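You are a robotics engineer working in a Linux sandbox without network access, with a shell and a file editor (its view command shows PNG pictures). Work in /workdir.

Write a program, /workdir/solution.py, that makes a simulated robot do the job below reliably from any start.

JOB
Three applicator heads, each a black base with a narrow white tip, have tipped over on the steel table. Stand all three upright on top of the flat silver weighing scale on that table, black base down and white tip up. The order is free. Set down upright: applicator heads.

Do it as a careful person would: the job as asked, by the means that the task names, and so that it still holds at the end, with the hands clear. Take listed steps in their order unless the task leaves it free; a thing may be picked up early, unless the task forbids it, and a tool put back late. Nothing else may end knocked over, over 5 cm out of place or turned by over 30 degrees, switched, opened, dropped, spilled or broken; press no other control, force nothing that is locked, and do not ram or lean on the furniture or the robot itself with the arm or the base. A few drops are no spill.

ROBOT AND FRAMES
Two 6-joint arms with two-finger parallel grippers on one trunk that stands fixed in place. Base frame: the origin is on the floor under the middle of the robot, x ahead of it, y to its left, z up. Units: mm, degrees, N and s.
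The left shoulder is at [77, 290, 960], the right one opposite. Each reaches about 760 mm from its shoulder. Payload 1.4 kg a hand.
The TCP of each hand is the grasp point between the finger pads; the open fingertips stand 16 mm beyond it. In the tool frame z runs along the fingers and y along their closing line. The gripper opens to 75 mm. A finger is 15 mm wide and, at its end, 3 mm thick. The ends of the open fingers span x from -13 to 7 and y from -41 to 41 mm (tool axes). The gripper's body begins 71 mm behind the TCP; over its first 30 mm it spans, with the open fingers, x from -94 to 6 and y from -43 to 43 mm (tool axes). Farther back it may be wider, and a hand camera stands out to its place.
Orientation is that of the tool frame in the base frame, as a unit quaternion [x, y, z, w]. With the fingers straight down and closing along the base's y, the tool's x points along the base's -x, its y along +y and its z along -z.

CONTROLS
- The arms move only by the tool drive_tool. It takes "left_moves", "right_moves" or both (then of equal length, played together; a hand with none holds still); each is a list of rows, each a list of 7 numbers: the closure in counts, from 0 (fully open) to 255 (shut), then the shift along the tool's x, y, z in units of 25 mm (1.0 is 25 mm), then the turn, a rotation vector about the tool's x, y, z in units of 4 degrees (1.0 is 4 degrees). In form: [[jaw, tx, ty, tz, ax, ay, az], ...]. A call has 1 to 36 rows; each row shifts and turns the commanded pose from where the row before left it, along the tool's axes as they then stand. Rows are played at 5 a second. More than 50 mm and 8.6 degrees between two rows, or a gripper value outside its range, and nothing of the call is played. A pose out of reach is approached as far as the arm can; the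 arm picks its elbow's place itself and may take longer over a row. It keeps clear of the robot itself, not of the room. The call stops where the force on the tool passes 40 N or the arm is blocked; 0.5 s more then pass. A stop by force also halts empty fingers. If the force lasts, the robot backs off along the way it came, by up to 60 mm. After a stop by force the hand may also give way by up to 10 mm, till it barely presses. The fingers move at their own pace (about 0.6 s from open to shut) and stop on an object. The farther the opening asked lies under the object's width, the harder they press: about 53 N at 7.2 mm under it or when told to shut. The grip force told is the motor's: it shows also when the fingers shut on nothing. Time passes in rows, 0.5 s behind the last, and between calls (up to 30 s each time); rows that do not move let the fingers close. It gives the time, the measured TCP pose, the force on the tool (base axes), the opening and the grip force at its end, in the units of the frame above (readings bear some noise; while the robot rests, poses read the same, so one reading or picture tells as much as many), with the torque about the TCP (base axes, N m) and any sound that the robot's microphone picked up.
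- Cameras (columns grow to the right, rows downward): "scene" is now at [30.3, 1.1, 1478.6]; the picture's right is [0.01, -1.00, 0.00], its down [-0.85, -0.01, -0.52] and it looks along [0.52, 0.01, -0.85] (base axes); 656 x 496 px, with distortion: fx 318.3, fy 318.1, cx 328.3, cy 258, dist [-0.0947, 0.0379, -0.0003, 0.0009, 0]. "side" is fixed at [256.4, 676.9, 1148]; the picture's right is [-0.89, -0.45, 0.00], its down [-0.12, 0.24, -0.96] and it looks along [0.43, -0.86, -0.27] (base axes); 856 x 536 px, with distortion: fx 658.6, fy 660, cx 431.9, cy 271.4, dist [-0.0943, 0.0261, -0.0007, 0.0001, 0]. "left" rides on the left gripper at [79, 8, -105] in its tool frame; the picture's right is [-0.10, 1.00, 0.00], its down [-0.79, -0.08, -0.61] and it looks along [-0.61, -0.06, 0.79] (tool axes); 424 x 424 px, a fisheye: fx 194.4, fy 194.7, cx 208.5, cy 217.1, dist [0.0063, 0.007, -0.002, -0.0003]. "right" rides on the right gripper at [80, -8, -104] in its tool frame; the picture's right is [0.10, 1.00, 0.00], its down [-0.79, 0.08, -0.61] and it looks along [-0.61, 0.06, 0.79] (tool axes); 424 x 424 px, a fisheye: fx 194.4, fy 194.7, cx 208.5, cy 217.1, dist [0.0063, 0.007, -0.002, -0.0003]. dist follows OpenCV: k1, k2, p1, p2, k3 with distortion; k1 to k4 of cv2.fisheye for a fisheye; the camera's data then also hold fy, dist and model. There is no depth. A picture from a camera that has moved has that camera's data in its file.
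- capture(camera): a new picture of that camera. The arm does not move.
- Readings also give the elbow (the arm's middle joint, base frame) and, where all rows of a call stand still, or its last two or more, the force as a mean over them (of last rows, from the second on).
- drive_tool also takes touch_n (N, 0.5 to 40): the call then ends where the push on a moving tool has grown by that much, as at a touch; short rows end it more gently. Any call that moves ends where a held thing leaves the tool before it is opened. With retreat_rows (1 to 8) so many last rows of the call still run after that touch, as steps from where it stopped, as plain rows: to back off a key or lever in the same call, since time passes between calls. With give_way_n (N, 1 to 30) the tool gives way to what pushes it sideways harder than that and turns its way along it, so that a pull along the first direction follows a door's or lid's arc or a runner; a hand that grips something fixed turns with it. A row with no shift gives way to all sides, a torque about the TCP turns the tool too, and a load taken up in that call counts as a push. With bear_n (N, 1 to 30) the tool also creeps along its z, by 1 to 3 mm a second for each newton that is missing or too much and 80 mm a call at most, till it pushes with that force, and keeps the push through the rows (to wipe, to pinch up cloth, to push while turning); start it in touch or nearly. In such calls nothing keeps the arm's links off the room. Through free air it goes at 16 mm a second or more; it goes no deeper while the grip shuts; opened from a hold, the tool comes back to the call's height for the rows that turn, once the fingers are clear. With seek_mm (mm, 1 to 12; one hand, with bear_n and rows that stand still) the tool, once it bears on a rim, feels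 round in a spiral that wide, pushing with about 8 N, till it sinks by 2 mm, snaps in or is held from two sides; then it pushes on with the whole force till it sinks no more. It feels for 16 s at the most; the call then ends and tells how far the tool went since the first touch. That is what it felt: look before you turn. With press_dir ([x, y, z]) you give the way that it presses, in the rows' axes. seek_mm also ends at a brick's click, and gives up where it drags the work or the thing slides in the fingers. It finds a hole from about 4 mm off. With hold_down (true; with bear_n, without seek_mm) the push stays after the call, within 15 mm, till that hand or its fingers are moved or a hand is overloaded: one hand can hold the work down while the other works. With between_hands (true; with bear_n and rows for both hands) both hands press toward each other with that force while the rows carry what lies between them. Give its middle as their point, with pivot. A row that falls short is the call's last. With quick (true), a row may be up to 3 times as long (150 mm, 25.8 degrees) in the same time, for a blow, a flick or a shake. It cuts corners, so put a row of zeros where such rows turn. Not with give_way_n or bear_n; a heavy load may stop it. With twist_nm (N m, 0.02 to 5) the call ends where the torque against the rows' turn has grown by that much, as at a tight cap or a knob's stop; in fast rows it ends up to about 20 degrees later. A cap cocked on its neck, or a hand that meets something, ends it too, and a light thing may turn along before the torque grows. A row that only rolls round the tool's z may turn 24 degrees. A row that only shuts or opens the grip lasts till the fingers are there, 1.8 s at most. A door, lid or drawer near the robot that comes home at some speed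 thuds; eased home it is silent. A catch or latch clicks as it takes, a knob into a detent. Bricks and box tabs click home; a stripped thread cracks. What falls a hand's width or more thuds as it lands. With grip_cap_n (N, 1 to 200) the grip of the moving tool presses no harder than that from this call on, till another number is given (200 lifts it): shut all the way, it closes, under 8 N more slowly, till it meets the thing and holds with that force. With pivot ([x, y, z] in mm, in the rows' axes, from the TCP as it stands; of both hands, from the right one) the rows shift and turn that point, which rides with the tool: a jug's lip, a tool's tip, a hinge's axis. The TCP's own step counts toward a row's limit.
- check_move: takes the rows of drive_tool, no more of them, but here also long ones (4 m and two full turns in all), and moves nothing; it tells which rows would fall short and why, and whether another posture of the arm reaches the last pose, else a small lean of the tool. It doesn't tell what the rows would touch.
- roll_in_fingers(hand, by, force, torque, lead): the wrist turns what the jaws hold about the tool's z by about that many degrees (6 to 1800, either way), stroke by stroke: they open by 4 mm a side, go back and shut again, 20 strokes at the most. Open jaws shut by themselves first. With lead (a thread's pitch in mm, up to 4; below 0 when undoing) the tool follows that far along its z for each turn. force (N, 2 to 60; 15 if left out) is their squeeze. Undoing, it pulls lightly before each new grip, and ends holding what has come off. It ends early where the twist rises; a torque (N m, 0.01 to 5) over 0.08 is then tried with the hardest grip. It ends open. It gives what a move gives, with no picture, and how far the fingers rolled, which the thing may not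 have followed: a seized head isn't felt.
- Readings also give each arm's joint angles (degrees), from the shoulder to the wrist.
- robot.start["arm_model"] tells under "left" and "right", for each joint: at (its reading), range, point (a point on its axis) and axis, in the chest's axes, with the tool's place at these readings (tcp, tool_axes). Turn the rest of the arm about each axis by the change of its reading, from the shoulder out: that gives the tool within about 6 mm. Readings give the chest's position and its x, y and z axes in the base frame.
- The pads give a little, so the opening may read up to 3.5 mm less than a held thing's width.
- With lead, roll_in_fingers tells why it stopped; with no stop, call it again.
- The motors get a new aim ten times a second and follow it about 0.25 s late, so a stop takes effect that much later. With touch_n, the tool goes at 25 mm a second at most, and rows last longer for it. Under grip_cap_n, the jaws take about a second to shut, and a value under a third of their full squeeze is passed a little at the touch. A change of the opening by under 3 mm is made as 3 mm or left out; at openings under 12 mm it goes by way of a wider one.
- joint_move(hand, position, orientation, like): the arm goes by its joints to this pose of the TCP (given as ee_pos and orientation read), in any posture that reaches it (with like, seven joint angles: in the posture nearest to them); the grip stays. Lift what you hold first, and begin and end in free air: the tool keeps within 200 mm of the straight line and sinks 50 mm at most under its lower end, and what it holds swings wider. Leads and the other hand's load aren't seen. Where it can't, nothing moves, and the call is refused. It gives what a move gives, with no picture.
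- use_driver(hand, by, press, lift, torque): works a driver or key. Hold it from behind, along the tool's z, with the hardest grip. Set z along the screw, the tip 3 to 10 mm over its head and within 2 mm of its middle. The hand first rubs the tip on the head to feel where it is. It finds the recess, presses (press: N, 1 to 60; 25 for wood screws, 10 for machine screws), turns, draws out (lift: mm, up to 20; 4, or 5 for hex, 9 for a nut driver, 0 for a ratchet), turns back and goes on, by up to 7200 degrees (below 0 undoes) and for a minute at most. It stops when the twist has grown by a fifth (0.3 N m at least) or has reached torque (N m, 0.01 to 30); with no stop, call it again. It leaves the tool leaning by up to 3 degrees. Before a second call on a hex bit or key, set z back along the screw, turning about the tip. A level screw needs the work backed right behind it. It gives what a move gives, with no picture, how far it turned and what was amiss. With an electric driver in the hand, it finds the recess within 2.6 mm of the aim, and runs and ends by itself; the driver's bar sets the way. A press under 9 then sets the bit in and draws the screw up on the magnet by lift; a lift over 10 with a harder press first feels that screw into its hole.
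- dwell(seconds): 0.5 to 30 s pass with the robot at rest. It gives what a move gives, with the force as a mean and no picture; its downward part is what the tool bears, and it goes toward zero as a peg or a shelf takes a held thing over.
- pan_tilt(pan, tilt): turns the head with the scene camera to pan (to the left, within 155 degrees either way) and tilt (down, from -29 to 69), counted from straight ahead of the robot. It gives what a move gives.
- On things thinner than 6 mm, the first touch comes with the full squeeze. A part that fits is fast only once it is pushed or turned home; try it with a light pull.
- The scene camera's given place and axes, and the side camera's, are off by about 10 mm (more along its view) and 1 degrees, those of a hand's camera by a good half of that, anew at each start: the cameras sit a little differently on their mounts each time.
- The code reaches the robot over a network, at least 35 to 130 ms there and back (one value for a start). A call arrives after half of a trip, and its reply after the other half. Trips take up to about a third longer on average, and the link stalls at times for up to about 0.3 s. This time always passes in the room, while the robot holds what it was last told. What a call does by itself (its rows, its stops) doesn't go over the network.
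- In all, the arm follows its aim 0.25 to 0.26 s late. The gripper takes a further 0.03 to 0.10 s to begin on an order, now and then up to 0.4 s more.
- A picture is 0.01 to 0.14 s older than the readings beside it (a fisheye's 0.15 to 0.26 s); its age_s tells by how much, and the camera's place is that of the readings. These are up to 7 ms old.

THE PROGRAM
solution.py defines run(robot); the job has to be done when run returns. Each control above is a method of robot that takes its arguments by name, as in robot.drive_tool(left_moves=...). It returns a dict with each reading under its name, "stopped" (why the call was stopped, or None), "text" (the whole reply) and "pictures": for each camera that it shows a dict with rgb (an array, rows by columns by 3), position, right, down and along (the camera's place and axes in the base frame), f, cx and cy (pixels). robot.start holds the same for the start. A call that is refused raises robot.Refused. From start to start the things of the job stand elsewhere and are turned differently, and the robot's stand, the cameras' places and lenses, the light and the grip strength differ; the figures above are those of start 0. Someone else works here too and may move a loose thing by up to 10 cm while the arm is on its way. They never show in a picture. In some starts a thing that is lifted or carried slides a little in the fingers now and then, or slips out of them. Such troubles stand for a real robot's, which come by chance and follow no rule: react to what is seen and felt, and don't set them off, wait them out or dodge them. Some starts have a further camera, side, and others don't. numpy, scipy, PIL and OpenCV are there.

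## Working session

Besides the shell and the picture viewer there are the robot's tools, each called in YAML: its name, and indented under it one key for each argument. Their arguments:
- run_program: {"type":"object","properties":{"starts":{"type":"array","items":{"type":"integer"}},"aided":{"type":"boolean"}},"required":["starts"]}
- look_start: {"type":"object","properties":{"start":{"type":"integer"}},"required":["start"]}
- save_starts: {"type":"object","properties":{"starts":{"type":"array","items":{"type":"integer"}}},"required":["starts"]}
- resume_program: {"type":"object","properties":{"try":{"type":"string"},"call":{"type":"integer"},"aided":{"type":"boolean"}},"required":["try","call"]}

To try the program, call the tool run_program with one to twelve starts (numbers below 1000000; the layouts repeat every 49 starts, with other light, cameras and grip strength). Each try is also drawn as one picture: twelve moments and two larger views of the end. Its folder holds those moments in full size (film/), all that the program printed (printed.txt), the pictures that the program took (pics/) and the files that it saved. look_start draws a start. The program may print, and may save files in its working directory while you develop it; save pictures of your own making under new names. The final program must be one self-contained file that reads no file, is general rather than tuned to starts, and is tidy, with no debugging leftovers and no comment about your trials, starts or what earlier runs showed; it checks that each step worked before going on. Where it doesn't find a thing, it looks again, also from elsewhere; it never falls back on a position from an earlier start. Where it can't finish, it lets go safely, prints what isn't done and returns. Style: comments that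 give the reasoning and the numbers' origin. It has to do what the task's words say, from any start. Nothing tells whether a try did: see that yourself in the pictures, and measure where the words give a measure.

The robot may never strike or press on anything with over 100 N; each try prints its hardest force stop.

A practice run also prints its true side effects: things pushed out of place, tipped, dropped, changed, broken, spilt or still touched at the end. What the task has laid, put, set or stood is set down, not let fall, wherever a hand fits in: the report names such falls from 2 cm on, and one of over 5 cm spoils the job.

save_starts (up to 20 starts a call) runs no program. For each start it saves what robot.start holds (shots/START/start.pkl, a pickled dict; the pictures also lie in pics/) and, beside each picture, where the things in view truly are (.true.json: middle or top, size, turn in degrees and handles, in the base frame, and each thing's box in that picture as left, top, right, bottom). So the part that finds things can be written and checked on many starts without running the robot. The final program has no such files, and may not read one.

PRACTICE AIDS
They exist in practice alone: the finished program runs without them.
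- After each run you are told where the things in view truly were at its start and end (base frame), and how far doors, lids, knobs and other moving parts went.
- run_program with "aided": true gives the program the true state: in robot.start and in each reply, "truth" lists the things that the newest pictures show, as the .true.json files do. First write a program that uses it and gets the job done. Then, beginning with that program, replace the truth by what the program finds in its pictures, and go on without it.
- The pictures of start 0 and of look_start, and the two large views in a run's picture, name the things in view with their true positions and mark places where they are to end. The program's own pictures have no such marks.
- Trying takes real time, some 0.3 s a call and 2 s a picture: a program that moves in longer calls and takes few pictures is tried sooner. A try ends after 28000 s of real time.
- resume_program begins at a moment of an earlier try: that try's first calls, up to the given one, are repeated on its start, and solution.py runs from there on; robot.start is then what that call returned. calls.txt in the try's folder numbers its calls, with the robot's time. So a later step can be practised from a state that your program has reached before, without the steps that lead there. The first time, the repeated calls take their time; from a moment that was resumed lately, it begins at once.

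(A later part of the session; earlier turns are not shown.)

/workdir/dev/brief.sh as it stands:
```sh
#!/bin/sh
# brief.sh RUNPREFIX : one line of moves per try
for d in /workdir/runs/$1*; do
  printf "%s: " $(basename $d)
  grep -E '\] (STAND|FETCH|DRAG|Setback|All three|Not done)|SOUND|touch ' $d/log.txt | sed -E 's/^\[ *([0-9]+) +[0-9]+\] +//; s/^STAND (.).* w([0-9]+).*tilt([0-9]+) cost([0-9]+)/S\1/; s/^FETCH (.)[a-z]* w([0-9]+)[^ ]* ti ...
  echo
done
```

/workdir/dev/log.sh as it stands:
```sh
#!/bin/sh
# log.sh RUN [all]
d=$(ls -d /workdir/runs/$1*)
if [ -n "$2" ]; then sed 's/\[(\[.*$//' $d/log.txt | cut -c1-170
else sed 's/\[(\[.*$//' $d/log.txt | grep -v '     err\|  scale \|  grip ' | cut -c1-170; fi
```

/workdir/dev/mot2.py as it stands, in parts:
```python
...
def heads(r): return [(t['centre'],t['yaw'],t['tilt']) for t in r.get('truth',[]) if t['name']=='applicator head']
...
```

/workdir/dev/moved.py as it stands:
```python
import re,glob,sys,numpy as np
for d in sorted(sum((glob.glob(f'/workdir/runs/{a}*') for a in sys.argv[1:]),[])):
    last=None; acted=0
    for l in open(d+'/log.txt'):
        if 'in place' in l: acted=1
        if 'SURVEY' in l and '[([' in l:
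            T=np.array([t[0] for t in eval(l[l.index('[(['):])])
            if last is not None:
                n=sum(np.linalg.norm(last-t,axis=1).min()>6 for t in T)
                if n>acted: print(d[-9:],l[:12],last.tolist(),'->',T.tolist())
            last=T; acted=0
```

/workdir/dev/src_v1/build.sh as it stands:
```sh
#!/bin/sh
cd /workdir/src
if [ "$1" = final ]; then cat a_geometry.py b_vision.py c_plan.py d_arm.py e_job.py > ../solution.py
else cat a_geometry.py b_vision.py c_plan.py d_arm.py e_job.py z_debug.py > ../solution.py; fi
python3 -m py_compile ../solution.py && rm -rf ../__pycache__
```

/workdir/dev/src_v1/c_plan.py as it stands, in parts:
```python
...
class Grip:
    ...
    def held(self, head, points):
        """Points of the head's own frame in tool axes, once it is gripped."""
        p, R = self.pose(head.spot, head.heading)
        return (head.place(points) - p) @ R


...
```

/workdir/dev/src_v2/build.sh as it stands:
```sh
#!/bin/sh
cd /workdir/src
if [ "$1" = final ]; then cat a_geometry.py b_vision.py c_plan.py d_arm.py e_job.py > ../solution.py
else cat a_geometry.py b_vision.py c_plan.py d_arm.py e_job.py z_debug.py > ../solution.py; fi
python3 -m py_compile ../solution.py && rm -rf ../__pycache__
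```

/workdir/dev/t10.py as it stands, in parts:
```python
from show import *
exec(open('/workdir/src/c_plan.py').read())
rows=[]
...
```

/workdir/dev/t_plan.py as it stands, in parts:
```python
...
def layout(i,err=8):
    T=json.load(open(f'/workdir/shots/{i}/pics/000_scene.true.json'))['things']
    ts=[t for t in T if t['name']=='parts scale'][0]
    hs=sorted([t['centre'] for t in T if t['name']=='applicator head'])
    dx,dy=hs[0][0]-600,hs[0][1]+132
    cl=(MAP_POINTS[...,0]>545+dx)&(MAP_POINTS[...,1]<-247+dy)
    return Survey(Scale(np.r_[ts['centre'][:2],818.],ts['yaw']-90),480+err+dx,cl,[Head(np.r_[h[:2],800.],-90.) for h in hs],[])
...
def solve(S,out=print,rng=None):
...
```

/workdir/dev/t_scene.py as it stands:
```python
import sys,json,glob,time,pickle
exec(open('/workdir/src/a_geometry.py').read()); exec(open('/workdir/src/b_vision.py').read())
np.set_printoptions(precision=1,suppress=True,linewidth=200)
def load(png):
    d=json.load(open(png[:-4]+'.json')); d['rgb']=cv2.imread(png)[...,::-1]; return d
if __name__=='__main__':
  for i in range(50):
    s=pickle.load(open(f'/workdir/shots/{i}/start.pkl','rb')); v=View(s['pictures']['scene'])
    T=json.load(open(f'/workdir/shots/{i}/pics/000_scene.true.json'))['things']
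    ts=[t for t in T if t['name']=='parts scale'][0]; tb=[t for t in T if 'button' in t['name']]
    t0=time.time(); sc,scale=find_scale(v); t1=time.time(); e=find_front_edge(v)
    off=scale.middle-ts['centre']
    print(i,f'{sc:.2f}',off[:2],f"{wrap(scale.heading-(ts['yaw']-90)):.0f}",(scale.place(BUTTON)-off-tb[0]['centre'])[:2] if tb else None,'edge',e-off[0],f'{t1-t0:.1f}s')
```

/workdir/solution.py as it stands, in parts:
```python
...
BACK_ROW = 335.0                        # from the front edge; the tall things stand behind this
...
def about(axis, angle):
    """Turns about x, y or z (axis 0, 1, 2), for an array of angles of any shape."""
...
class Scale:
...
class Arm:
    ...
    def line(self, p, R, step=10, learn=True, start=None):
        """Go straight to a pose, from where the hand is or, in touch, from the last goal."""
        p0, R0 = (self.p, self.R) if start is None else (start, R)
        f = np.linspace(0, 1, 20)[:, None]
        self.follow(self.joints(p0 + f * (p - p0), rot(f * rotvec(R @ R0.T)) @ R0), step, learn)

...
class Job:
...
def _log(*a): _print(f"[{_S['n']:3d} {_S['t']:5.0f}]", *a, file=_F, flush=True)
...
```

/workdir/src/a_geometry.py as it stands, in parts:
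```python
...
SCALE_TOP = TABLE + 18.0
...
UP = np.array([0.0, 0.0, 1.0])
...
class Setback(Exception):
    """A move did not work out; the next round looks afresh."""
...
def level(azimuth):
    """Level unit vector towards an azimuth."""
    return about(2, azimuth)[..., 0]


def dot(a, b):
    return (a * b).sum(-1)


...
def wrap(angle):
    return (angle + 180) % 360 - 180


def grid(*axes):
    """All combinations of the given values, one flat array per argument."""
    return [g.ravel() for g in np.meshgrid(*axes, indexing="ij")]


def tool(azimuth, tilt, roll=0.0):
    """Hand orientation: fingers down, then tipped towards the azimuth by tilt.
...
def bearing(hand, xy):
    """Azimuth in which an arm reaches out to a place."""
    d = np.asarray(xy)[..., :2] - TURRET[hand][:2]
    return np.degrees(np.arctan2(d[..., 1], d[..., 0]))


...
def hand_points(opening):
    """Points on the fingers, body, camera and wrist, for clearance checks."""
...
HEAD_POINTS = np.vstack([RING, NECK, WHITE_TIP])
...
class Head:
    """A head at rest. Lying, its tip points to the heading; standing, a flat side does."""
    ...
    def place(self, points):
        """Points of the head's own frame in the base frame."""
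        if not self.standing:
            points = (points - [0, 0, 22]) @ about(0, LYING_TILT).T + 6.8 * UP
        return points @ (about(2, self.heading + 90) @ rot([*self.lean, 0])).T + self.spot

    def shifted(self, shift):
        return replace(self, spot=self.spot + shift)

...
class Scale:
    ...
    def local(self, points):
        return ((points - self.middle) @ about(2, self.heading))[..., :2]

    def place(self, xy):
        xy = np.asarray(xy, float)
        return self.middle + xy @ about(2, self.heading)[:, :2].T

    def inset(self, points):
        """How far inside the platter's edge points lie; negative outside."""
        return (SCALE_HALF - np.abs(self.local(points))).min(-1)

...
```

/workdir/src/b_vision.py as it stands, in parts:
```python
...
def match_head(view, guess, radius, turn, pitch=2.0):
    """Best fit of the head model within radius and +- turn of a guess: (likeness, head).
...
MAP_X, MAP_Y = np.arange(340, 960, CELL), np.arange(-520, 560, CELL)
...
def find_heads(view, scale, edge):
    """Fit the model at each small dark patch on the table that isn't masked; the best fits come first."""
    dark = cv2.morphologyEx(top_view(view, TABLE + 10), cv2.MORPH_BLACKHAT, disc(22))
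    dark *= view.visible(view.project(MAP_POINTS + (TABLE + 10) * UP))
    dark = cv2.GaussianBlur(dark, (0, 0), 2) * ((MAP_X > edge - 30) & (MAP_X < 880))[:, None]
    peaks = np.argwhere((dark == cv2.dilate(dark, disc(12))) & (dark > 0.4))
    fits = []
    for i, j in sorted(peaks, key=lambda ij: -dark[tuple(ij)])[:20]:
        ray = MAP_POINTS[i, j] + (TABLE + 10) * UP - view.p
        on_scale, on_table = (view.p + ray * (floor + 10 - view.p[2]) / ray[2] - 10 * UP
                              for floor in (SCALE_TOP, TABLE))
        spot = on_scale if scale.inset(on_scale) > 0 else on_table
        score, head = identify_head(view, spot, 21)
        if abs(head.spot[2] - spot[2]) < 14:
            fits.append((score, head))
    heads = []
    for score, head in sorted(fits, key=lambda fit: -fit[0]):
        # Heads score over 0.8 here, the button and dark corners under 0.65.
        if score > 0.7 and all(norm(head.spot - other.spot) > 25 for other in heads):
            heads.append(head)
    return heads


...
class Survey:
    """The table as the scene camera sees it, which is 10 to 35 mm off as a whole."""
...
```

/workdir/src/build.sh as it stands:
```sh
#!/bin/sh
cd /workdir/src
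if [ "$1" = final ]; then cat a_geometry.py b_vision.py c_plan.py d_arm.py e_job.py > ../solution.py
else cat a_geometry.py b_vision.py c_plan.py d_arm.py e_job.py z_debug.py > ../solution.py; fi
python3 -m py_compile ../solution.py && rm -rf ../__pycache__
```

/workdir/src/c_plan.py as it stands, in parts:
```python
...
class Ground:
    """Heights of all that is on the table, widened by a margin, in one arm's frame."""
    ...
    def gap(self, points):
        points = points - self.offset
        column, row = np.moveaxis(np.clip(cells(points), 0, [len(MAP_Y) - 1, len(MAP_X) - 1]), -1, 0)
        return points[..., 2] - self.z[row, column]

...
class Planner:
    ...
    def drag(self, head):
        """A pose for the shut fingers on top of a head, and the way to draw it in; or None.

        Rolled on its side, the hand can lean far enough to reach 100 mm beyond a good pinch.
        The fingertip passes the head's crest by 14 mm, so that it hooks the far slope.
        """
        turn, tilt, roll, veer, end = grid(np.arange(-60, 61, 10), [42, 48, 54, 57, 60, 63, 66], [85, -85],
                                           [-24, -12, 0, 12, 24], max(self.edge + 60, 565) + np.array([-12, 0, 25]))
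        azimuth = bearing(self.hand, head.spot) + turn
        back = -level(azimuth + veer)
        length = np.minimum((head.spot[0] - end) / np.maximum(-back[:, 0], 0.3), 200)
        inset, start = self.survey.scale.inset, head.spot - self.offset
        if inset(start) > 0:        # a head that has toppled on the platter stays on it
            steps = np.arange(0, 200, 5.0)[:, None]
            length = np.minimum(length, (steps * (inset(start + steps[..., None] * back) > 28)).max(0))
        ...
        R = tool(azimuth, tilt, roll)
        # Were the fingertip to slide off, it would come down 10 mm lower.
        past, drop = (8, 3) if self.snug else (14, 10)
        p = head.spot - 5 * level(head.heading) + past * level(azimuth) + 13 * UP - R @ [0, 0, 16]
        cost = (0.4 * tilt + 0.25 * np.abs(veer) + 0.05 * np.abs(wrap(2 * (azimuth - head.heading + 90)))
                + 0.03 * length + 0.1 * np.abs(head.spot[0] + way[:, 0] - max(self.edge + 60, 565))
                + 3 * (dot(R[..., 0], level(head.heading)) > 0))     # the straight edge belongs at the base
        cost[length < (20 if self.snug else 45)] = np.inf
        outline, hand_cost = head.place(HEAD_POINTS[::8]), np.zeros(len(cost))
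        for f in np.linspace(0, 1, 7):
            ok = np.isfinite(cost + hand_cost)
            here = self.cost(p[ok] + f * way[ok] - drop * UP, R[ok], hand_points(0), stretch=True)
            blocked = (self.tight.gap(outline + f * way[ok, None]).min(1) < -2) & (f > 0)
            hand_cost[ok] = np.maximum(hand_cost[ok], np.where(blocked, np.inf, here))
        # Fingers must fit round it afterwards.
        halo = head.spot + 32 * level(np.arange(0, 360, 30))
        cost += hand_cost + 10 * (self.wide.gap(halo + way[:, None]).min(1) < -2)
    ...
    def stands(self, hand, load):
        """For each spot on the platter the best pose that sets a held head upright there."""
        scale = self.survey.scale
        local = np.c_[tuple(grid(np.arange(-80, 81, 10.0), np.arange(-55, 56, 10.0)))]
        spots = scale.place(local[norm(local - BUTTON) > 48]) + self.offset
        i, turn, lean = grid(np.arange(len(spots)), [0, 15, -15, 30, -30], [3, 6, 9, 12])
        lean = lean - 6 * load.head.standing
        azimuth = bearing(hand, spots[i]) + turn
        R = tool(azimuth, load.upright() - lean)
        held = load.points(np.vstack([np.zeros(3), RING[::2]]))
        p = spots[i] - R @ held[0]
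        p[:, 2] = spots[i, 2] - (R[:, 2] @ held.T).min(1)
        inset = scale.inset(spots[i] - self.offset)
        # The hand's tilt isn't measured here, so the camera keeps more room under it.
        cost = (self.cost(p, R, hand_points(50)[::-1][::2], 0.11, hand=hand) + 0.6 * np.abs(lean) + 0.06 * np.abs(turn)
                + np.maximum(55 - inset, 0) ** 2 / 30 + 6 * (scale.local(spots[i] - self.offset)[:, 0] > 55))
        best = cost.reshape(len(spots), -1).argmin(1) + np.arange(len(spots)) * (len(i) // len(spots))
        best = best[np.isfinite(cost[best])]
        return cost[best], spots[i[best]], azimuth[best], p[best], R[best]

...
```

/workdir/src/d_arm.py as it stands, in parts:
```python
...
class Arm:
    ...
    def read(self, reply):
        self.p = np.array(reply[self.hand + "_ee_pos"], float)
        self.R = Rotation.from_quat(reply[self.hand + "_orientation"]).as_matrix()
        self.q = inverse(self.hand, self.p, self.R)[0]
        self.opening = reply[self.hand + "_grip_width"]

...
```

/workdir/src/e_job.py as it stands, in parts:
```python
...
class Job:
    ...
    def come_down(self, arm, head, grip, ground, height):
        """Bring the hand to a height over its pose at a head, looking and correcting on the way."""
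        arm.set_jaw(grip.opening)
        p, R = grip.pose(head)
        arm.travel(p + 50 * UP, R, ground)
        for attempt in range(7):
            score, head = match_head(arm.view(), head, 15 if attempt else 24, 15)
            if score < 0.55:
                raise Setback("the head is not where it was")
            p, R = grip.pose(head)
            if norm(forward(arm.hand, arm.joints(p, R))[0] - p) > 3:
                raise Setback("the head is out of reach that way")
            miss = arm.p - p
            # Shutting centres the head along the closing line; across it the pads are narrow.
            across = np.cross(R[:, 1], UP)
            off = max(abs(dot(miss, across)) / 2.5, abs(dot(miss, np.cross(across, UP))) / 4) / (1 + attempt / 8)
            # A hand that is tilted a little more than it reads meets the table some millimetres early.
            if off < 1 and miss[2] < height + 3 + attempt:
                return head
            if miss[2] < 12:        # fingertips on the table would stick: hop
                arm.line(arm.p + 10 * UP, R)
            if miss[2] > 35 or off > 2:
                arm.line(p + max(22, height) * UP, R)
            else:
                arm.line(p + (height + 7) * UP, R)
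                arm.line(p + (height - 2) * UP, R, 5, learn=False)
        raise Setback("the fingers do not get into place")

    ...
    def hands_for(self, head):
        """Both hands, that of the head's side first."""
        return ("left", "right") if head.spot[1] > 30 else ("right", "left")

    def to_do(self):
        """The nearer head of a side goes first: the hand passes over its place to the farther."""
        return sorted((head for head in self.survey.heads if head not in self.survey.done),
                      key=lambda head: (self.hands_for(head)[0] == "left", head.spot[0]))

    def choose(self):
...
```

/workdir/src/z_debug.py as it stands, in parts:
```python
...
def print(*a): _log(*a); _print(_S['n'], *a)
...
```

```bash
cd /workdir/dev; python3 show.py 013_start2011 126 129 137 141; grep -h 'fit 0\.[5-7][0-9] ' ../runs/01[123]*/log.txt | grep -v STANDING | sed -E 's/\[\(\[.*//' | cut -c1-110 | awk '{print}' | sort -k4 | head -40
```

```text
[ 77   154]    fit 0.64 [ 555.8 -129.4  795.9] h-100 d [-2.4  1.2 -2.6] lean [-7.   0.5] 
[ 61   112]    fit 0.66 [ 701.6 -126.2  808.2] h-91 d [-3.4  1.3 -0.6] lean [ 2.8 -1.1] 
[ 64   115]    fit 0.68 [ 707.2 -185.6  794.5] h-91 d [ 1.8 -4.3 -1.1] lean [ 1.9 -0.9] 
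[ 60   106]    fit 0.68 [ 753.9 -177.3  809.6] h-91 d [-2.8  0.9 -1. ] lean [ 0.9 -1.4] 
[ 63   112]    fit 0.69 [ 702.9 -127.3  810. ] h-89 d [-1.5 -0.2 -0.1] lean [-1.2 -2.1] 
[ 60   112]    fit 0.70 [ 701.6 -126.7  811. ] h-90 d [-1.9  0.2 -0.2] lean [-0.2 -2.1] 
[ 67   118]    fit 0.71 [ 707.5 -186.   795.3] h-91 d [ 0.3 -0.4  0.8] lean [ 1.  -0.8] 
[ 62   109]    fit 0.71 [ 752.6 -181.2  808.8] h-88 d [-0.1 -1.  -0.6] lean [-1.7 -1.8] 
[ 64   115]    fit 0.71 [701.8 -81.1 817.1] h-89 d [-1.5 -3.8  0.3] lean [-1.5 -2. ] 
[ 67   117]    fit 0.71 [711.9 -84.6 786.8] h-87 d [ 2.3 -2.2 -0.9] lean [-1.9 -0.6] 
[ 79   156]    fit 0.72 [ 555.7 -131.6  798.2] h-100 d [-0.1 -2.2  2.2] lean [-4.   0.8] 
[ 14    24]    fit 0.73 [ 602.3 -132.4  799.6] h-89 d [ 1.1 -1.3  0.1] lean [-1.1  1.6] 
[ 67   129]    fit 0.73 [ 704.5 -128.4  805.5] h-91 d [ 0.3 -1.9  0.6] lean [ 1.8 -0.9] 
[ 40    79]    fit 0.73 [569.5 -69.2 797.2] h-87 d [-0.2 -1.  -0.3] lean [-2.3  0.3] 
[ 26    51]    fit 0.73 [594.2 -76.7 803.9] h-84 d [-0.8  0.2  0.4] lean [-4.1  0.6] 
[ 14    23]    fit 0.73 [605.3 -83.2 797.8] h-87 d [-0.9  0.2  0.9] lean [-3.6  2.1] 
[ 65   126]    fit 0.73 [706.6 -81.6 796.5] h-90 d [-1.9 -8.5 -1.6] lean [ 1.2 -0.8] 
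[ 67   128]    fit 0.74 [ 702.7 -130.8  800. ] h-89 d [ 0.5 -1.1 -0.7] lean [ 0.2 -0.7] 
[ 14    23]    fit 0.74 [603.1 -81.7 797.6] h-92 d [ 1.6 -2.9 -0.1] lean [-0.4  1.9] 
[ 74   143]    fit 0.74 [756.  -82.5 797.2] h-87 d [ 0.6 -6.4 -1. ] lean [-0.4 -1.2] 
[ 37    65]    fit 0.75 [ 560.4 -156.   797.5] h-98 d [ 0.   1.7 -0.6] lean [-0.3  0. ] 
[ 35    58]    fit 0.75 [ 606.2 -138.   782.7] h-67 d [ 4.2  0.6 -1.7] lean [-1.8  2.5] 
[ 14    23]    fit 0.75 [602.4 -78.4 804.1] h-90 d [-0.2 -1.6 -1. ] lean [-1.2  1.3] 
[ 14    23]    fit 0.75 [606.4 -82.1 796.4] h-91 d [ 2.1 -2.3 -0.5] lean [-0.   1.7] 
[ 52   128]    fit 0.75 [648.6 -96.  793.5] h0 d [ 6.8  2.4 -2.9] lean [-1.2  0.2] 
[ 71   133]    fit 0.75 [704.6 -83.3 800.8] h-89 d [-0.8  1.4  0.6] lean [ 0.9 -0.3] 
[ 37    66]    fit 0.76 [558.  -62.3 799.8] h-92 d [-1.   0.  -0.6] lean [-0.8  0.2] 
[ 14    24]    fit 0.76 [603.  -75.2 808.8] h-87 d [-2.3  1.3 -1.1] lean [0.8 0.1] 
[ 63   114]    fit 0.76 [702.5 -77.4 807.6] h-90 d [-0.2 -1.2  0.2] lean [-1.2 -1.2] 
[ 64   111]    fit 0.76 [705.  -81.8 796.2] h-86 d [ 2.2 -1.  -1.1] lean [-3. -1.] 
[ 60   111]    fit 0.76 [705.3 -81.3 795.6] h-87 d [ 0.2 -4.6  1.4] lean [-3.  -1.1] 
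[ 63   113]    fit 0.76 [705.7 -84.5 799.9] h-90 d [ 2.7 -5.2  0.5] lean [ 1.  -0.5] 
[ 44    76]    fit 0.77 [ 567.2 -161.   803.1] h-100 d [ 1.2 -0.2 -0.7] lean [ 1.4 -0. ] 
[ 98   176]    fit 0.77 [ 629.1 -143.5  781.6] h-92 d [ 0.4  0.8 -0.4] lean [-0.5  1.9] 
[  9    21]    fit 0.77 [ 657.8 -134.9  772.9] h-86 d [ 7.6 -4.7 -0.6] lean [0.2 0.2] 
[ 72   140]    fit 0.77 [556.7 -94.7 798.9] h-95 d [ 2.5 -0.7  5.6] lean [-1.7 -0.5] 
[ 56    97]    fit 0.77 [578.5 -92.  785.3] h-88 d [-2.2  0.3 -5.4] lean [1.7 0.1] 
[ 14    22]    fit 0.77 [604.3 -83.2 797.9] h-92 d [ 1.8 -1.6 -0.6] lean [-0.6  1.7] 
[ 65   119]    fit 0.77 [705.4 -84.4 800.2] h-90 d [ 1.6 -4.8  0.2] lean [ 1.  -0.4] 
[ 67   128]    fit 0.77 [707.  -85.8 798.2] h-91 d [ 0.5 -4.2  1.7] lean [ 2.7 -0.5] 
```

View /tmp/m.png

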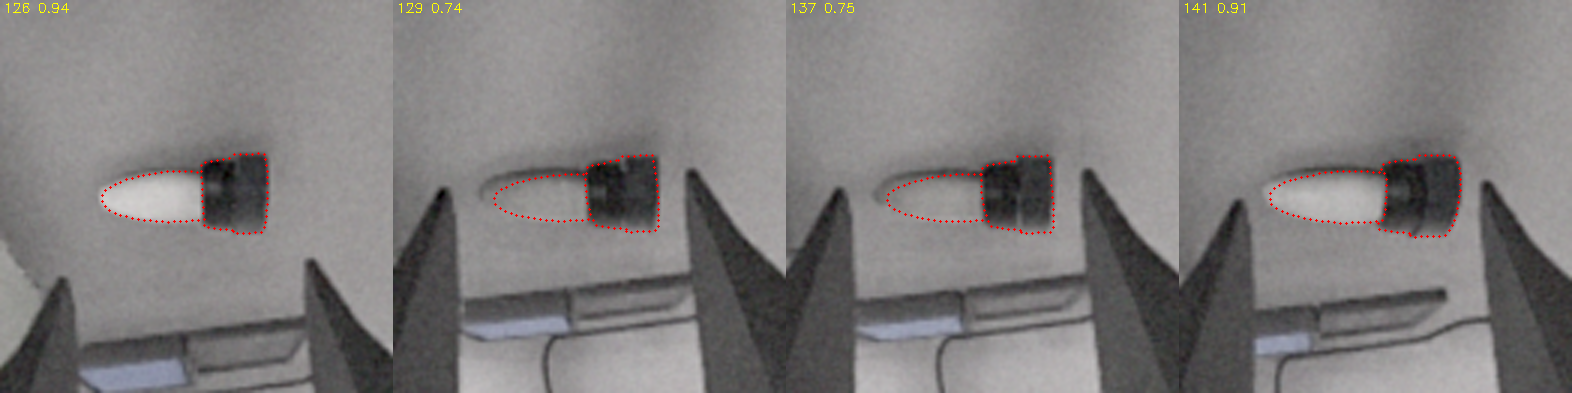

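```bash
cd /workdir; python3 - <<'E'
p='/workdir/src/e_job.py'; s=open(p).read()
s=s.replace('''        for attempt in range(7):
            score, head = match_head(arm.view(), head, 15 if attempt else 24, 15)
            if score < 0.55:
                raise Setback("the head is not where it was")
''','''        best = 0
        for attempt in range(7):
            view = arm.view()
            score, found = match_head(view, head, 15 if attempt else 24, 15)
            if score < 0.55:
                raise Setback("the head is not where it was")
            if score < best - 0.12:
                # The tip is lost in the hand's shadow. The base alone tells direction, but not distance.
                ray, change = found.place(8 * UP) - view.p, found.place(8 * UP) - head.place(8 * UP)
                found = head.shifted(change - ray * dot(change, ray) / dot(ray, ray))
            head, best = found, max(best, score)
''')
open(p,'w').write(s)
E
src/build.sh; for d in runs/01[123]*; do grep -m1 SURVEY $d/log.txt | sed -E 's/.*\[\(\[/[/; s/, 807.0\], 0.0, 99\)//g; s/\.0//g'; done | sort | uniq -c; grep -h "def\|^class" src/e_job.py | wc -l; cat runs/011_start1032/calls.txt | sed -n 44,50p | cut -c1-200
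```

```text
      6 [600, -132, ([630, 188, ([700, -132]
      1 [600, -182, ([630, 138, ([700, -182]
     12 [600, -82, ([630, 238, ([700, -82]
      1 [650, -132, ([680, 188, ([750, -132]
      2 [650, -182, ([680, 138, ([750, -182]
      2 [650, -82, ([680, 238, ([750, -82]
35
44 99.2 s capture
45 106.6 s drive_tool
46 106.7 s capture
47 113.5 s drive_tool
48 115.5 s drive_tool
49 120.3 s drive_tool
50 120.4 s capture
```

```bash
cd /workdir/dev; cat > t12.py <<'E'
from t_plan import *
def state(i):
    rng=np.random.default_rng(i); S=layout(i%49,rng.uniform(6,14)); orig=list(S.heads); solve(S,lambda *a:None,rng)
    n=rng.integers(3); done=S.done[:n]; rest=[orig[k] for k in range(3) if S.heads[k] in S.done[n+1:]]; lost=S.done[n]
    T=Survey(S.scale,S.edge,S.clutter,done+rest,list(done))
    for _ in range(300):
        if sys.argv[1]=='topple':
            h=lost.heading+(180 if rng.random()<.6 else 0)+rng.normal(0,15); head=Head(lost.spot+26*level(h),h)
        else:
            a=np.r_[S.edge+60,(-150 if n<2 else 300)+orig[0].spot[1]+132,0]; f=rng.random(); p=a+f*(lost.spot-a)+np.r_[rng.normal(0,25,2),0]
            p[2]=818 if S.scale.inset(p)>0 else 800; head=Head(p,rng.uniform(-180,180))
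        P=head.place(HEAD_POINTS[::8])
        if head.spot[0]>S.edge+10 and Ground(T,np.zeros(3),2).gap(P).min()>-2 and (head.spot[2]<810 or S.scale.inset(head.spot)>12):
            T.heads.append(head); return T,rng,head,n
    return None,0,0,0
if __name__=='__main__':
  for i in eval(sys.argv[2]):
    T,rng,h,n=state(i)
    if T is None: continue
    t0=time.time(); r=solve(T,print if len(sys.argv)>3 else lambda *a:None,rng)
    print('==',i,n,h.spot,f'h{wrap(h.heading):.0f} inset{T.scale.inset(h.spot):.0f} e{T.edge:.0f}',r,f'{time.time()-t0:.0f}s',flush=True)
E
(timeout 560 python3 t12.py topple "range(0,98)" > /tmp/a.txt 2>&1 & timeout 560 python3 t12.py slip "range(0,147)" > /tmp/b.txt 2>&1; wait); for f in a b; do wc -l < /tmp/$f.txt; grep -c "'.*'.*'\|\"" /tmp/$f.txt; grep -v "(3, " /tmp/$f.txt | cut -c1-150; done
```

```text
98
8
== 43 0 [663.1  71.6 818. ] h24 inset77 e491 (2, "dsFSdD'??") 3s
== 51 0 [681.8  38.1 818. ] h47 inset70 e494 (2, 'dfsFS??') 3s
147
5
== 61 0 [656.5  -7.6 818. ] h157 inset24 e539 (2, '?dfsDS?') 3s
== 110 1 [698.3 -27.6 818. ] h-43 inset54 e543 (2, "d'?DFS?") 4s
== 139 0 [552.8 -91.3 800. ] h-118 inset-32 e489 (2, '?dfsFS?') 3s
```

```bash
cd /workdir; python3 - <<'E'
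p='/workdir/src/c_plan.py'; s=open(p).read()
a=s.index('        turn, tilt, roll, veer, end = grid('); b=s.index('        outline, hand_cost')
s=s[:a]+'''        front = max(self.edge + 60, 565)        # every grip reaches this far
        veers = [0, 12, -12, 24, -24] + [50, -50, 80, -80] * self.snug      # sideways, to free a hemmed-in head
        turn, tilt, roll, veer, end = grid(np.arange(-60, 61, 10), [42, 48, 54, 57, 60, 63, 66], [85, -85],
                                           veers, front + np.array([-12, 0, 25]))
        azimuth = bearing(self.hand, head.spot) + turn
        back = -level(azimuth + veer)
        length = np.clip((head.spot[0] - end) / np.maximum(-back[:, 0], 0.3), 35, 200)
        inset, start = self.survey.scale.inset, head.spot - self.offset
        if inset(start) > 0:        # a head that has toppled on the platter stays on it
            steps = np.arange(0, 200, 5.0)[:, None]
            length = np.minimum(length, (steps * (inset(start + steps[..., None] * back) > 28)).max(0))
        way = length[:, None] * back
        R = tool(azimuth, tilt, roll)
        # Were the fingertip to slide off, it would come down 10 mm lower.
        past, drop = (8, 3) if self.snug else (14, 10)
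        p = head.spot - 5 * level(head.heading) - past * back + 13 * UP - R @ [0, 0, 16]
        cost = (0.4 * tilt + 0.25 * np.abs(veer) + 0.05 * np.abs(wrap(2 * (azimuth - head.heading + 90)))
                + 0.03 * length + 0.1 * np.abs(head.spot[0] + way[:, 0] - front)
                + 3 * (dot(R[..., 0], level(head.heading)) > 0))     # the straight edge belongs at the base
        cost[(length < (20 if self.snug else 45)) | (head.spot[0] + way[:, 0] < self.edge + 40)] = np.inf
'''+s[b:]
s=s.replace('''        cost = (self.cost(p, R, hand_points(50)[::-1][::2], 0.11, hand=hand) + 0.6 * np.abs(lean) + 0.06 * np.abs(turn)
                + np.maximum''','''        cost = (self.cost(p, R, np.vstack([hand_points(50)[::-2], held[::4]]), 0.11, hand=hand)
                + 0.7 * np.abs(lean) + 0.06 * np.abs(turn) + np.maximum''')
s=s.replace('''np.maximum(55 - inset, 0) ** 2 / 30 + 6 * (scale.local(spots[i] - self.offset)[:, 0] > 55))''','''np.maximum(55 - inset, 0) ** 2 / 30
                + 6 * (scale.local(spots[i] - self.offset)[:, 0] > 55))      # leave the display free''')
open(p,'w').write(s)
p='/workdir/src/e_job.py'; s=open(p).read()
s=s.replace('''        """The nearer head of a side goes first: the hand passes over its place to the farther."""
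        return sorted((head for head in self.survey.heads if head not in self.survey.done),
                      key=lambda head: (self.hands_for(head)[0] == "left", head.spot[0]))
''','''        """One in the way on the platter goes first; then, side by side, the nearer before the farther."""
        return sorted((head for head in self.survey.heads if head not in self.survey.done),
                      key=lambda head: (head.spot[2] < SCALE_TOP - 9, self.hands_for(head)[0] == "left", head.spot[0]))
''')
open(p,'w').write(s)
E
cd dev; (timeout 560 python3 t12.py topple "range(0,98)" > /tmp/a.txt 2>&1;  timeout 200 python3 t_plan.py n "range(49)" > /tmp/c.txt 2>&1 & timeout 560 python3 t12.py slip "range(0,147)" > /tmp/b.txt 2>&1; wait); for f in a b c; do wc -l < /tmp/$f.txt; grep -v "(3, " /tmp/$f.txt | cut -c1-150; done
```

```text
Still running in the background as job /tmp/bash_jobs.1000/d5bf13e83398 (pid 4655).
```

```bash
cat /tmp/bash_jobs.1000/d5bf13e83398/stdout /tmp/bash_jobs.1000/d5bf13e83398/stderr; cd /workdir/dev; cat > z_dist.py <<'E'


# ---- emulated troubles
_rng = np.random.default_rng(int(__import__('time').time()))
_H = dict(survey=0, down=0, stand=0, follow=0, blind=False)
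_MAX_SETBACKS = 10
_fh = find_heads
def find_heads(view, scale, edge):
    hs = _fh(view, scale, edge)
    if not view.fisheye and _H['survey'] < 4 and 'H5' in _ON:
        _H['survey'] += 1; hs = sorted(hs, key=lambda h: h.spot[1])[:-1]
    return hs
_cd = Job.come_down
def come_down(s, arm, head, *a):
    _H['down'] += 1
    if _H['down'] == 1 and 'H3' in _ON:
        head = head.shifted(55 * level(_rng.uniform(150, 270))); _log('HOOK head belief moved', head.spot)
    return _cd(s, arm, head, *a)
Job.come_down = come_down
_st = Job.stand
def stand(s, *a):
    _H['stand'] += 1; _H['follow'] = 0; _H['in'] = True; _H['last'] = len(s.survey.done) == 2
    try: return _st(s, *a)
    finally: _H['in'] = False
Job.stand = stand
_fs = Job.follow_scale
def follow_scale(s, view):
    if not _H.get('in'): return _fs(s, view)
    _H['follow'] += 1
    if _H['stand'] == 2 and 'H2' in _ON:
        if _H['follow'] == 1:
            sc = s.survey.scale; s.survey.scale = Scale(np.r_[s.survey.edge + 115, sc.middle[1] - 190, SCALE_TOP - 10], sc.heading); _log('HOOK blind, scale belief', s.survey.scale)
        return True
    r = _fs(s, view)
    if _H['stand'] == 1 and _H['follow'] == 1 and 'H1' in _ON:
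        sc = s.survey.scale; s.survey.scale = Scale(sc.middle + _rng.uniform(50, 100) * level(_rng.choice([-90, 90, 45, -45])), sc.heading + _rng.uniform(-10, 10)); _log('HOOK scale belief', s.survey.scale)
    return r
Job.follow_scale = follow_scale
_lg = Job.let_go
def let_go(s, arm):
    if _H.get('in') and _H['last'] and 'H4' in _ON and not _H.get('toppled'):
        _H['toppled'] = True; _log('HOOK topple')
        arm.line(arm.p + 6 * UP, arm.R @ about(1, 22))
    return _lg(s, arm)
Job.let_go = let_go
E
cd ..; src/build.sh; (echo "_ON='H1 H2 H3 H4 H5'"; cat dev/z_dist.py) >> solution.py; python3 -m py_compile solution.py; rm -rf __pycache__
```

```text
98
== 61 0 [704.   25.5 818. ] h21 inset75 e539 (0, "dDdd'Dd'DdDddDD'dDD'DdDF") 7s
147
== 110 1 [698.3 -27.6 818. ] h-43 inset54 e543 (2, "d'd'd'd'?DFS?") 16s
49
```

run_program:
  starts: [1142,1143,1145,1147]
  aided: true

```text
start 1142: the program ran to its end; ended at 415 s after 220 calls; force stops 0; side effects: none; picture: runs/014_start1142/film.png
truly, at the start (base frame, mm): applicator head middle [600.0, -182.0, 807.0], turned 0.0 degrees; parts scale middle [649.0, -21.0, 809.0], turned 6.0 degrees; applicator head middle [630.0, 138.0, 807.0], turned 0.0 degrees; applicator head middle [700.0, -182.0, 807.0], turned 0.0 degrees; parts scale tare button middle [713.0, -101.0, 819.0], slid to -0.0 (shut 0.0, open 2.0)
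truly, at the end (base frame, mm): applicator head middle [685.0, -51.0, 840.0], turned 108.0 degrees; parts scale middle [649.0, -21.0, 809.0], turned 6.0 degrees; applicator head middle [600.0, 33.0, 840.0], turned 81.0 degrees; applicator head middle [619.0, -60.0, 840.0], turned 98.0 degrees
truly, parts that move: parts scale tare button slides from 0 (shut) to 2 (open) mm: -0 at the start, -0 to -0 on the way, -0 at the end; spray bottle trigger turns from 0 (shut) to 20 (open) degrees: -0 at the start, -0 to -0 on the way, -0 at the end; inspection lamp switch slides from 0 (shut) to 2 (open) mm: -0 at the start, -0 to -0 on the way, -0 at the end
18 Setback: the head is not where it was.
127 Setback: no free spot on the scale is in reach.
220 All three heads stand upright on the scale.

start 1143: the program ran to its end; ended at 431 s after 228 calls; force stops 0; side effects: none; picture: runs/014_start1143/film.png
truly, at the start (base frame, mm): applicator head middle [600.0, -132.0, 807.0], turned 0.0 degrees; parts scale middle [610.0, 31.0, 809.0], turned -75.0 degrees; applicator head middle [630.0, 188.0, 807.0], turned 0.0 degrees; applicator head middle [700.0, -132.0, 807.0], turned 0.0 degrees; parts scale tare button middle [541.0, -44.0, 819.0], slid to -0.0 (shut 0.0, open 2.0)
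truly, at the end (base frame, mm): applicator head middle [622.0, 45.0, 840.0], turned 110.0 degrees; parts scale middle [610.0, 31.0, 809.0], turned -75.0 degrees; applicator head middle [563.0, 58.0, 840.0], turned 64.0 degrees; applicator head middle [590.0, -14.0, 840.0], turned 118.0 degrees; empty tray middle [706.0, -480.0, 807.0], turned -90.0 degrees
truly, parts that move: parts scale tare button slides from 0 (shut) to 2 (open) mm: -0 at the start, -0 to -0 on the way, -0 at the end; spray bottle trigger turns from 0 (shut) to 20 (open) degrees: -0 at the start, -0 to -0 on the way, -0 at the end; inspection lamp switch slides from 0 (shut) to 2 (open) mm: -0 at the start, -0 to -0 on the way, -0 at the end
18 Setback: the head is not where it was.
132 Setback: no free spot on the scale is in reach.
228 All three heads stand upright on the scale.

start 1145: the program ran to its end; ended at 565 s after 293 calls; force stops 0; side effects: none; picture: runs/014_start1145/film.png
truly, at the start (base frame, mm): applicator head middle [600.0, -182.0, 807.0], turned 0.0 degrees; parts scale middle [666.0, -29.0, 809.0], turned 180.0 degrees; applicator head middle [630.0, 138.0, 807.0], turned 0.0 degrees; applicator head middle [700.0, -182.0, 807.0], turned 0.0 degrees; parts scale tare button middle [611.0, 57.0, 819.0], slid to -0.0 (shut 0.0, open 2.0)
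truly, at the end (base frame, mm): applicator head middle [682.0, -54.0, 840.0], turned 113.0 degrees; parts scale middle [666.0, -29.0, 809.0], turned 180.0 degrees; applicator head middle [641.0, 21.0, 840.0], turned 63.0 degrees; applicator head middle [629.0, -94.0, 840.0], turned 111.0 degrees
truly, parts that move: parts scale tare button slides from 0 (shut) to 2 (open) mm: -0 at the start, -0 to -0 on the way, -0 at the end; spray bottle trigger turns from 0 (shut) to 20 (open) degrees: -0 at the start, -0 to -0 on the way, -0 at the end; inspection lamp switch slides from 0 (shut) to 2 (open) mm: -0 at the start, -0 to -0 on the way, -0 at the end
18 Setback: the head is not where it was.
141 Setback: no free spot on the scale is in reach.
233 Setback: the head was not seen to stay upright.
293 All three heads stand upright on the scale.

start 1147: the program ran to its end; ended at 342 s after 189 calls; force stops 0; side effects: none; picture: runs/014_start1147/film.png
truly, at the start (base frame, mm): applicator head middle [600.0, -182.0, 807.0], turned 0.0 degrees; parts scale middle [630.0, -17.0, 809.0], turned -110.0 degrees; applicator head middle [630.0, 138.0, 807.0], turned 0.0 degrees; applicator head middle [700.0, -182.0, 807.0], turned 0.0 degrees; parts scale tare button middle [530.0, -39.0, 819.0], slid to -0.0 (shut 0.0, open 2.0)
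truly, at the end (base frame, mm): applicator head middle [667.0, -32.0, 840.0], turned 133.0 degrees; parts scale middle [630.0, -17.0, 809.0], turned -110.0 degrees; applicator head middle [591.0, 32.0, 840.0], turned 76.0 degrees; applicator head middle [612.0, -50.0, 840.0], turned 124.0 degrees
truly, parts that move: parts scale tare button slides from 0 (shut) to 2 (open) mm: -0 at the start, -0 to -0 on the way, -0 at the end; spray bottle trigger turns from 0 (shut) to 20 (open) degrees: -0 at the start, -0 to -0 on the way, -0 at the end; inspection lamp switch slides from 0 (shut) to 2 (open) mm: -0 at the start, -0 to -0 on the way, -0 at the end
11 Setback: the head is not where it was.
94 Setback: no free spot on the scale is in reach.
189 All three heads stand upright on the scale.
```

```bash
cd /workdir; dev/brief.sh 014 | cut -c10-; for r in 1142 1143 1145 1147; do echo $r; dev/log.sh 014_start$r all | grep -v '     err\| fit \| grip' | awk '/HOOK scale/{c=8} c&&c--' | cut -c1-110; grep -m1 SURVEY runs/014_start$r/log.txt | cut -c1-130; done;  dev/log.sh 014_start1145 | grep -v ' fit \|in place' | awk '/HOOK topple/{c=14} c&&c--' | cut -c1-150; python3 dev/moved.py 014
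```

```text
1142: Fr43t31 <the head is not where it was.> Fr43t31 (1) Sr (18) Dr48 Fr30t5 (-1) Sr <no free spot on the scale is in reach.> (0) Sr (10) Fl43t34 (0) Sl (4) OK 
1143: Fr43t31 <the head is not where it was.> Fr43t31 (0) Sr (10) Dr48 Fr30t30 (7) Sr <no free spot on the scale is in reach.> (0) Sr (2) Fl43t34 (1) Sl (7) OK 
1145: Dr42 <the head is not where it was.> Dr42 Fr30t10 (2) Sr (4) Dr48 Fr30t20 (2) Sr <no free spot on the scale is in reach.> (0) Sr (6) Fl43t34 (-3) Sl (14) <the head was not seen to stay upright.> Fl30t40 (-11) Sl (14) OK 
1147: Fr43t31 <the head is not where it was.> Fr43t31 (1) Sr (8) Dr48 Sr <no free spot on the scale is in reach.> (0) Sr (7) Fl43t34 (1) Sl (5) OK 
1142
[ 57   111] HOOK scale belief Scale(middle=array([643.9,  76.1, 818. ]), heading=np.float64(283.87153854912725
[ 57   111]   spot [669.3  26.1 810.8] az28 tilt55 of 61 inset60
[ 59   119]    scale (6,) 0.31 [638.9  78.8] -73
[ 59   119]    scale (130,) 0.53 [541.1 149.4] -175
[ 61   126]    scale (6,) 0.22 [638.   74.9] -78
[ 61   126]    scale (130,) 0.94 [643.2 -16.7] -83
[ 61   126]   spot [680.2 -46.1 810.8] az22 tilt55 of 61 inset60
[ 63   133]   spot [680.2 -46.1 810.8] az22 tilt55 of 61 inset60
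[ 13    33] SURVEY edge 484.0 ['[ 597.1 -175.1  800. ] h-87', '[ 696.  -174.7  800. ] h-87', '[ 672.5 -340.5  786.1] h-84'] [([600
1143
[ 57   112] HOOK scale belief Scale(middle=array([602.9, 117.8, 818. ]), heading=np.float64(204.87153854912725
[ 57   112]   spot [607.8  85.6 818.4] az20 tilt58 of 67 inset50
[ 59   119]    scale (6,) 0.23 [602.8 122.3] -152
[ 59   119]    scale (130,) 0.51 [543.8 187.8] -176
[ 61   126]    scale (6,) 0.20 [597.5 119.5] -152
[ 61   126]    scale (130,) 0.98 [604.   26.6] -164
[ 61   126]   spot [617.9  51.8 818.4] az17 tilt55 of 67 inset70
[ 63   133]   spot [617.9  51.8 818.4] az17 tilt55 of 67 inset70
[ 13    30] SURVEY edge 486.0 ['[ 598.3 -134.2  800. ] h-86', '[ 697.7 -133.8  800. ] h-85', '[ 740.3 -148.9  801.3] h-57'] [([600
1145
[ 70   160] HOOK scale belief Scale(middle=array([709.2, -79.2, 818. ]), heading=np.float64(95.14478601155125)
[ 70   160]   spot [720.8 -77.1 811.3] az19 tilt54 of 63 inset80
[ 72   167]    scale (6,) 0.22 [705.3 -83.3] 92
[ 72   167]    scale (130,) 0.82 [660.7 -33.5] 88
[ 73   167]   spot [681.7 -52.4 811.3] az22 tilt57 of 69 inset70
[ 82   180]    touch True [ 3.1 -0.3  4.7]
[ 87   189]    scale () 0.93 [662. -32.] 90
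[ 87   189] SURVEY edge 492.0 ['[680.5 -57.2 818. ] h28 STANDING DONE', '[ 698.3 -181.1  800. ] h-89', '[630. 
[ 13    35] SURVEY edge 492.0 ['[ 601.3 -181.4  800. ] h-88', '[ 698.4 -181.1  800. ] h-88', '[640.3 139.2 798.5] h-89'] [([600.0,
1147
[ 54    96] HOOK scale belief Scale(middle=array([653.5, -58.1, 818. ]), heading=np.float64(158.20111560927285
[ 54    96]   spot [ 727.5 -125.4  812.9] az15 tilt56 of 62 inset50
[ 56   103]    scale (6,) 0.24 [655.6 -63.3] 157
[ 56   103]    scale (130,) 0.84 [598.6  -4.1] 160
[ 57   103]   spot [669.3 -25.6 812.9] az39 tilt56 of 62 inset70
[ 64   114]    touch True [ 1.2 -0.5  8. ]
[ 69   124]    scale () 0.80 [599.6  -4.2] 161
[ 69   124] SURVEY edge 464.0 ['[635.5 -17.9 818. ] h51 STANDING DONE', '[ 665.6 -161.9  800. ] h-89', '[598.5
[  6    12] SURVEY edge 460.0 ['[ 569.4 -166.5  800. ] h-89', '[ 663.6 -165.1  800. ] h-89', '[900.4   7.  800. ] h-14'] [([600.0,
[229   450] HOOK topple
[233   456] Setback: the head was not seen to stay upright.
[236   464] SURVEY edge 492.0 ['[680.6 -57.2 818. ] h27 STANDING DONE', '[629.4 -96.8 818. ] h30 STANDING DONE', '[639.7  10.4 818. ] h-30'] 
[239   472]   inspected left [640.8  11.1 821.4] h-36 offset [1.1 0.7 3.4]
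[239   472] FETCH left w30.6 tilt40 cost6 -> [532.1 296.  803.4] h-98
[262   508]    touch True [ -1.2  -0.9 -11.1]
[266   517] SURVEY edge 492.0 ['[680.6 -57.1 818. ] h27 STANDING DONE', '[629.3 -96.5 818. ] h28 STANDING DONE', '[535.1 275.4 800. ] h-82'] 
[269   523]   inspected left [536.5 290.4 796. ] h-84 offset [ 1.4 15.  -4. ]
[269   523] STAND left w30.6 tilt35 cost8
[269   523]   spot [638.4  13.  814. ] az-26 tilt56 of 65 inset60
[279   541]   spot [638.4  13.  814. ] az-26 tilt54 of 66 inset60
[282   547]   spot [638.4  13.  814. ] az-26 tilt54 of 66 inset60
[288   555]    touch True [ 3.2  0.1 14. ]
[293   564] SURVEY edge 492.0 ['[680.5 -57.1 818. ] h27 STANDING DONE', '[629.1 -96.5 818. ] h27 STANDING DONE', '[641.3  15.6 818. ] h-31 STANDING DO
```

```bash
cd /workdir; for r in 1142 1143; do grep -E '^\[ *([0-9]|1[0-3]) ' runs/014_start$r/log.txt | grep 'fit 0.[789]' | sed -E 's/\[\(\[.*//' | cut -c1-90; done; python3 - <<'E'
p='/workdir/src/b_vision.py'; s=open(p).read()
s=s.replace("((MAP_X > edge - 30) & (MAP_X < 880))[:, None]","((MAP_X > edge - 30) & (MAP_X < edge + BACK_ROW))[:, None]")
s=s.replace('''        # Heads score over 0.8 here, the button and dark corners under 0.65.
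        if score > 0.7 and all(''','''        # From afar heads score over 0.8, the button and dark corners under 0.65; close by, all score more.
        if score > (0.85 if view.fisheye else 0.7) and all(''')
open(p,'w').write(s)
s=open('/workdir/dev/z_dist.py').read()
s=s.replace("np.r_[s.survey.edge + 115, sc.middle[1] - 190, SCALE_TOP - 10], sc.heading)","np.r_[s.survey.edge + 95, -150, SCALE_TOP], 90.)").replace("_H['stand'] == 2 and 'H2' in _ON","_H['stand'] == 2 and 'H2' in _ON")
open('/workdir/dev/z_dist.py','w').write(s)
E
src/build.sh; (echo "_ON='H2 H4 H5'"; cat dev/z_dist.py) >> solution.py; sed -i 's/arm.R @ about(1, 22)/arm.R @ about(1, 26)/' solution.py; python3 -m py_compile solution.py; rm -rf __pycache__
```

```text
[ 13    33]    fit 0.77 [ 626.5 -346.3  783.2] h-95 d [ 20.5 -48.3 -16.8] lean [ 4.2 -0. ]
[ 13    33]    fit 0.71 [ 564.3 -347.2  782.5] h-108 d [  8.3 -49.2 -17.5] lean [4.5 0.3] 
[ 13    33]    fit 0.75 [ 658.5 -346.9  783.1] h-90 d [ 24.5 -48.9 -16.9] lean [ 4.1 -0. ]
[ 13    33]    fit 0.75 [ 672.5 -340.5  786.1] h-84 d [ -5.5 -42.5 -13.9] lean [ 4.2 -0.2]
[ 13    33]    fit 0.75 [ 766.1 -336.3  787.8] h-69 d [ 28.1 -38.3 -12.2] lean [ 3.5 -0.3]
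[ 13    30]    fit 0.95 [640.2 183.7 801.1] h-87 d [ -3.8 -12.3   1.1] lean [-3.3 -0.1] 
[ 13    30]    fit 0.86 [ 602.  -329.5  783.3] h-100 d [  2.  -47.5 -16.7] lean [ 5.7 -0.1
[ 13    30]    fit 0.79 [ 615.3 -324.2  786.4] h-97 d [ -6.7 -40.2 -13.6] lean [4.5 0. ] 
[ 13    30]    fit 0.81 [ 687.3 -314.5  792.2] h-84 d [ 19.3 -30.5  -7.8] lean [ 4.5 -0.3]
[ 13    30]    fit 0.80 [ 686.9 -318.5  790.4] h-82 d [ -3.1 -32.5  -9.6] lean [ 4.3 -0.3]
[ 13    30]    fit 0.78 [ 754.8 -323.7  789.1] h-73 d [ 26.8 -35.7 -10.9] lean [ 3.9 -0.4]
[ 13    30]    fit 0.78 [ 755.3 -322.8  789.5] h-74 d [  3.3 -34.8 -10.5] lean [ 3.9 -0.3]
[ 13    30]    fit 0.77 [ 928.1 -316.   794.3] h-30 d [ 58.1 -24.   -5.7] lean [-0.7 -0.6]
```

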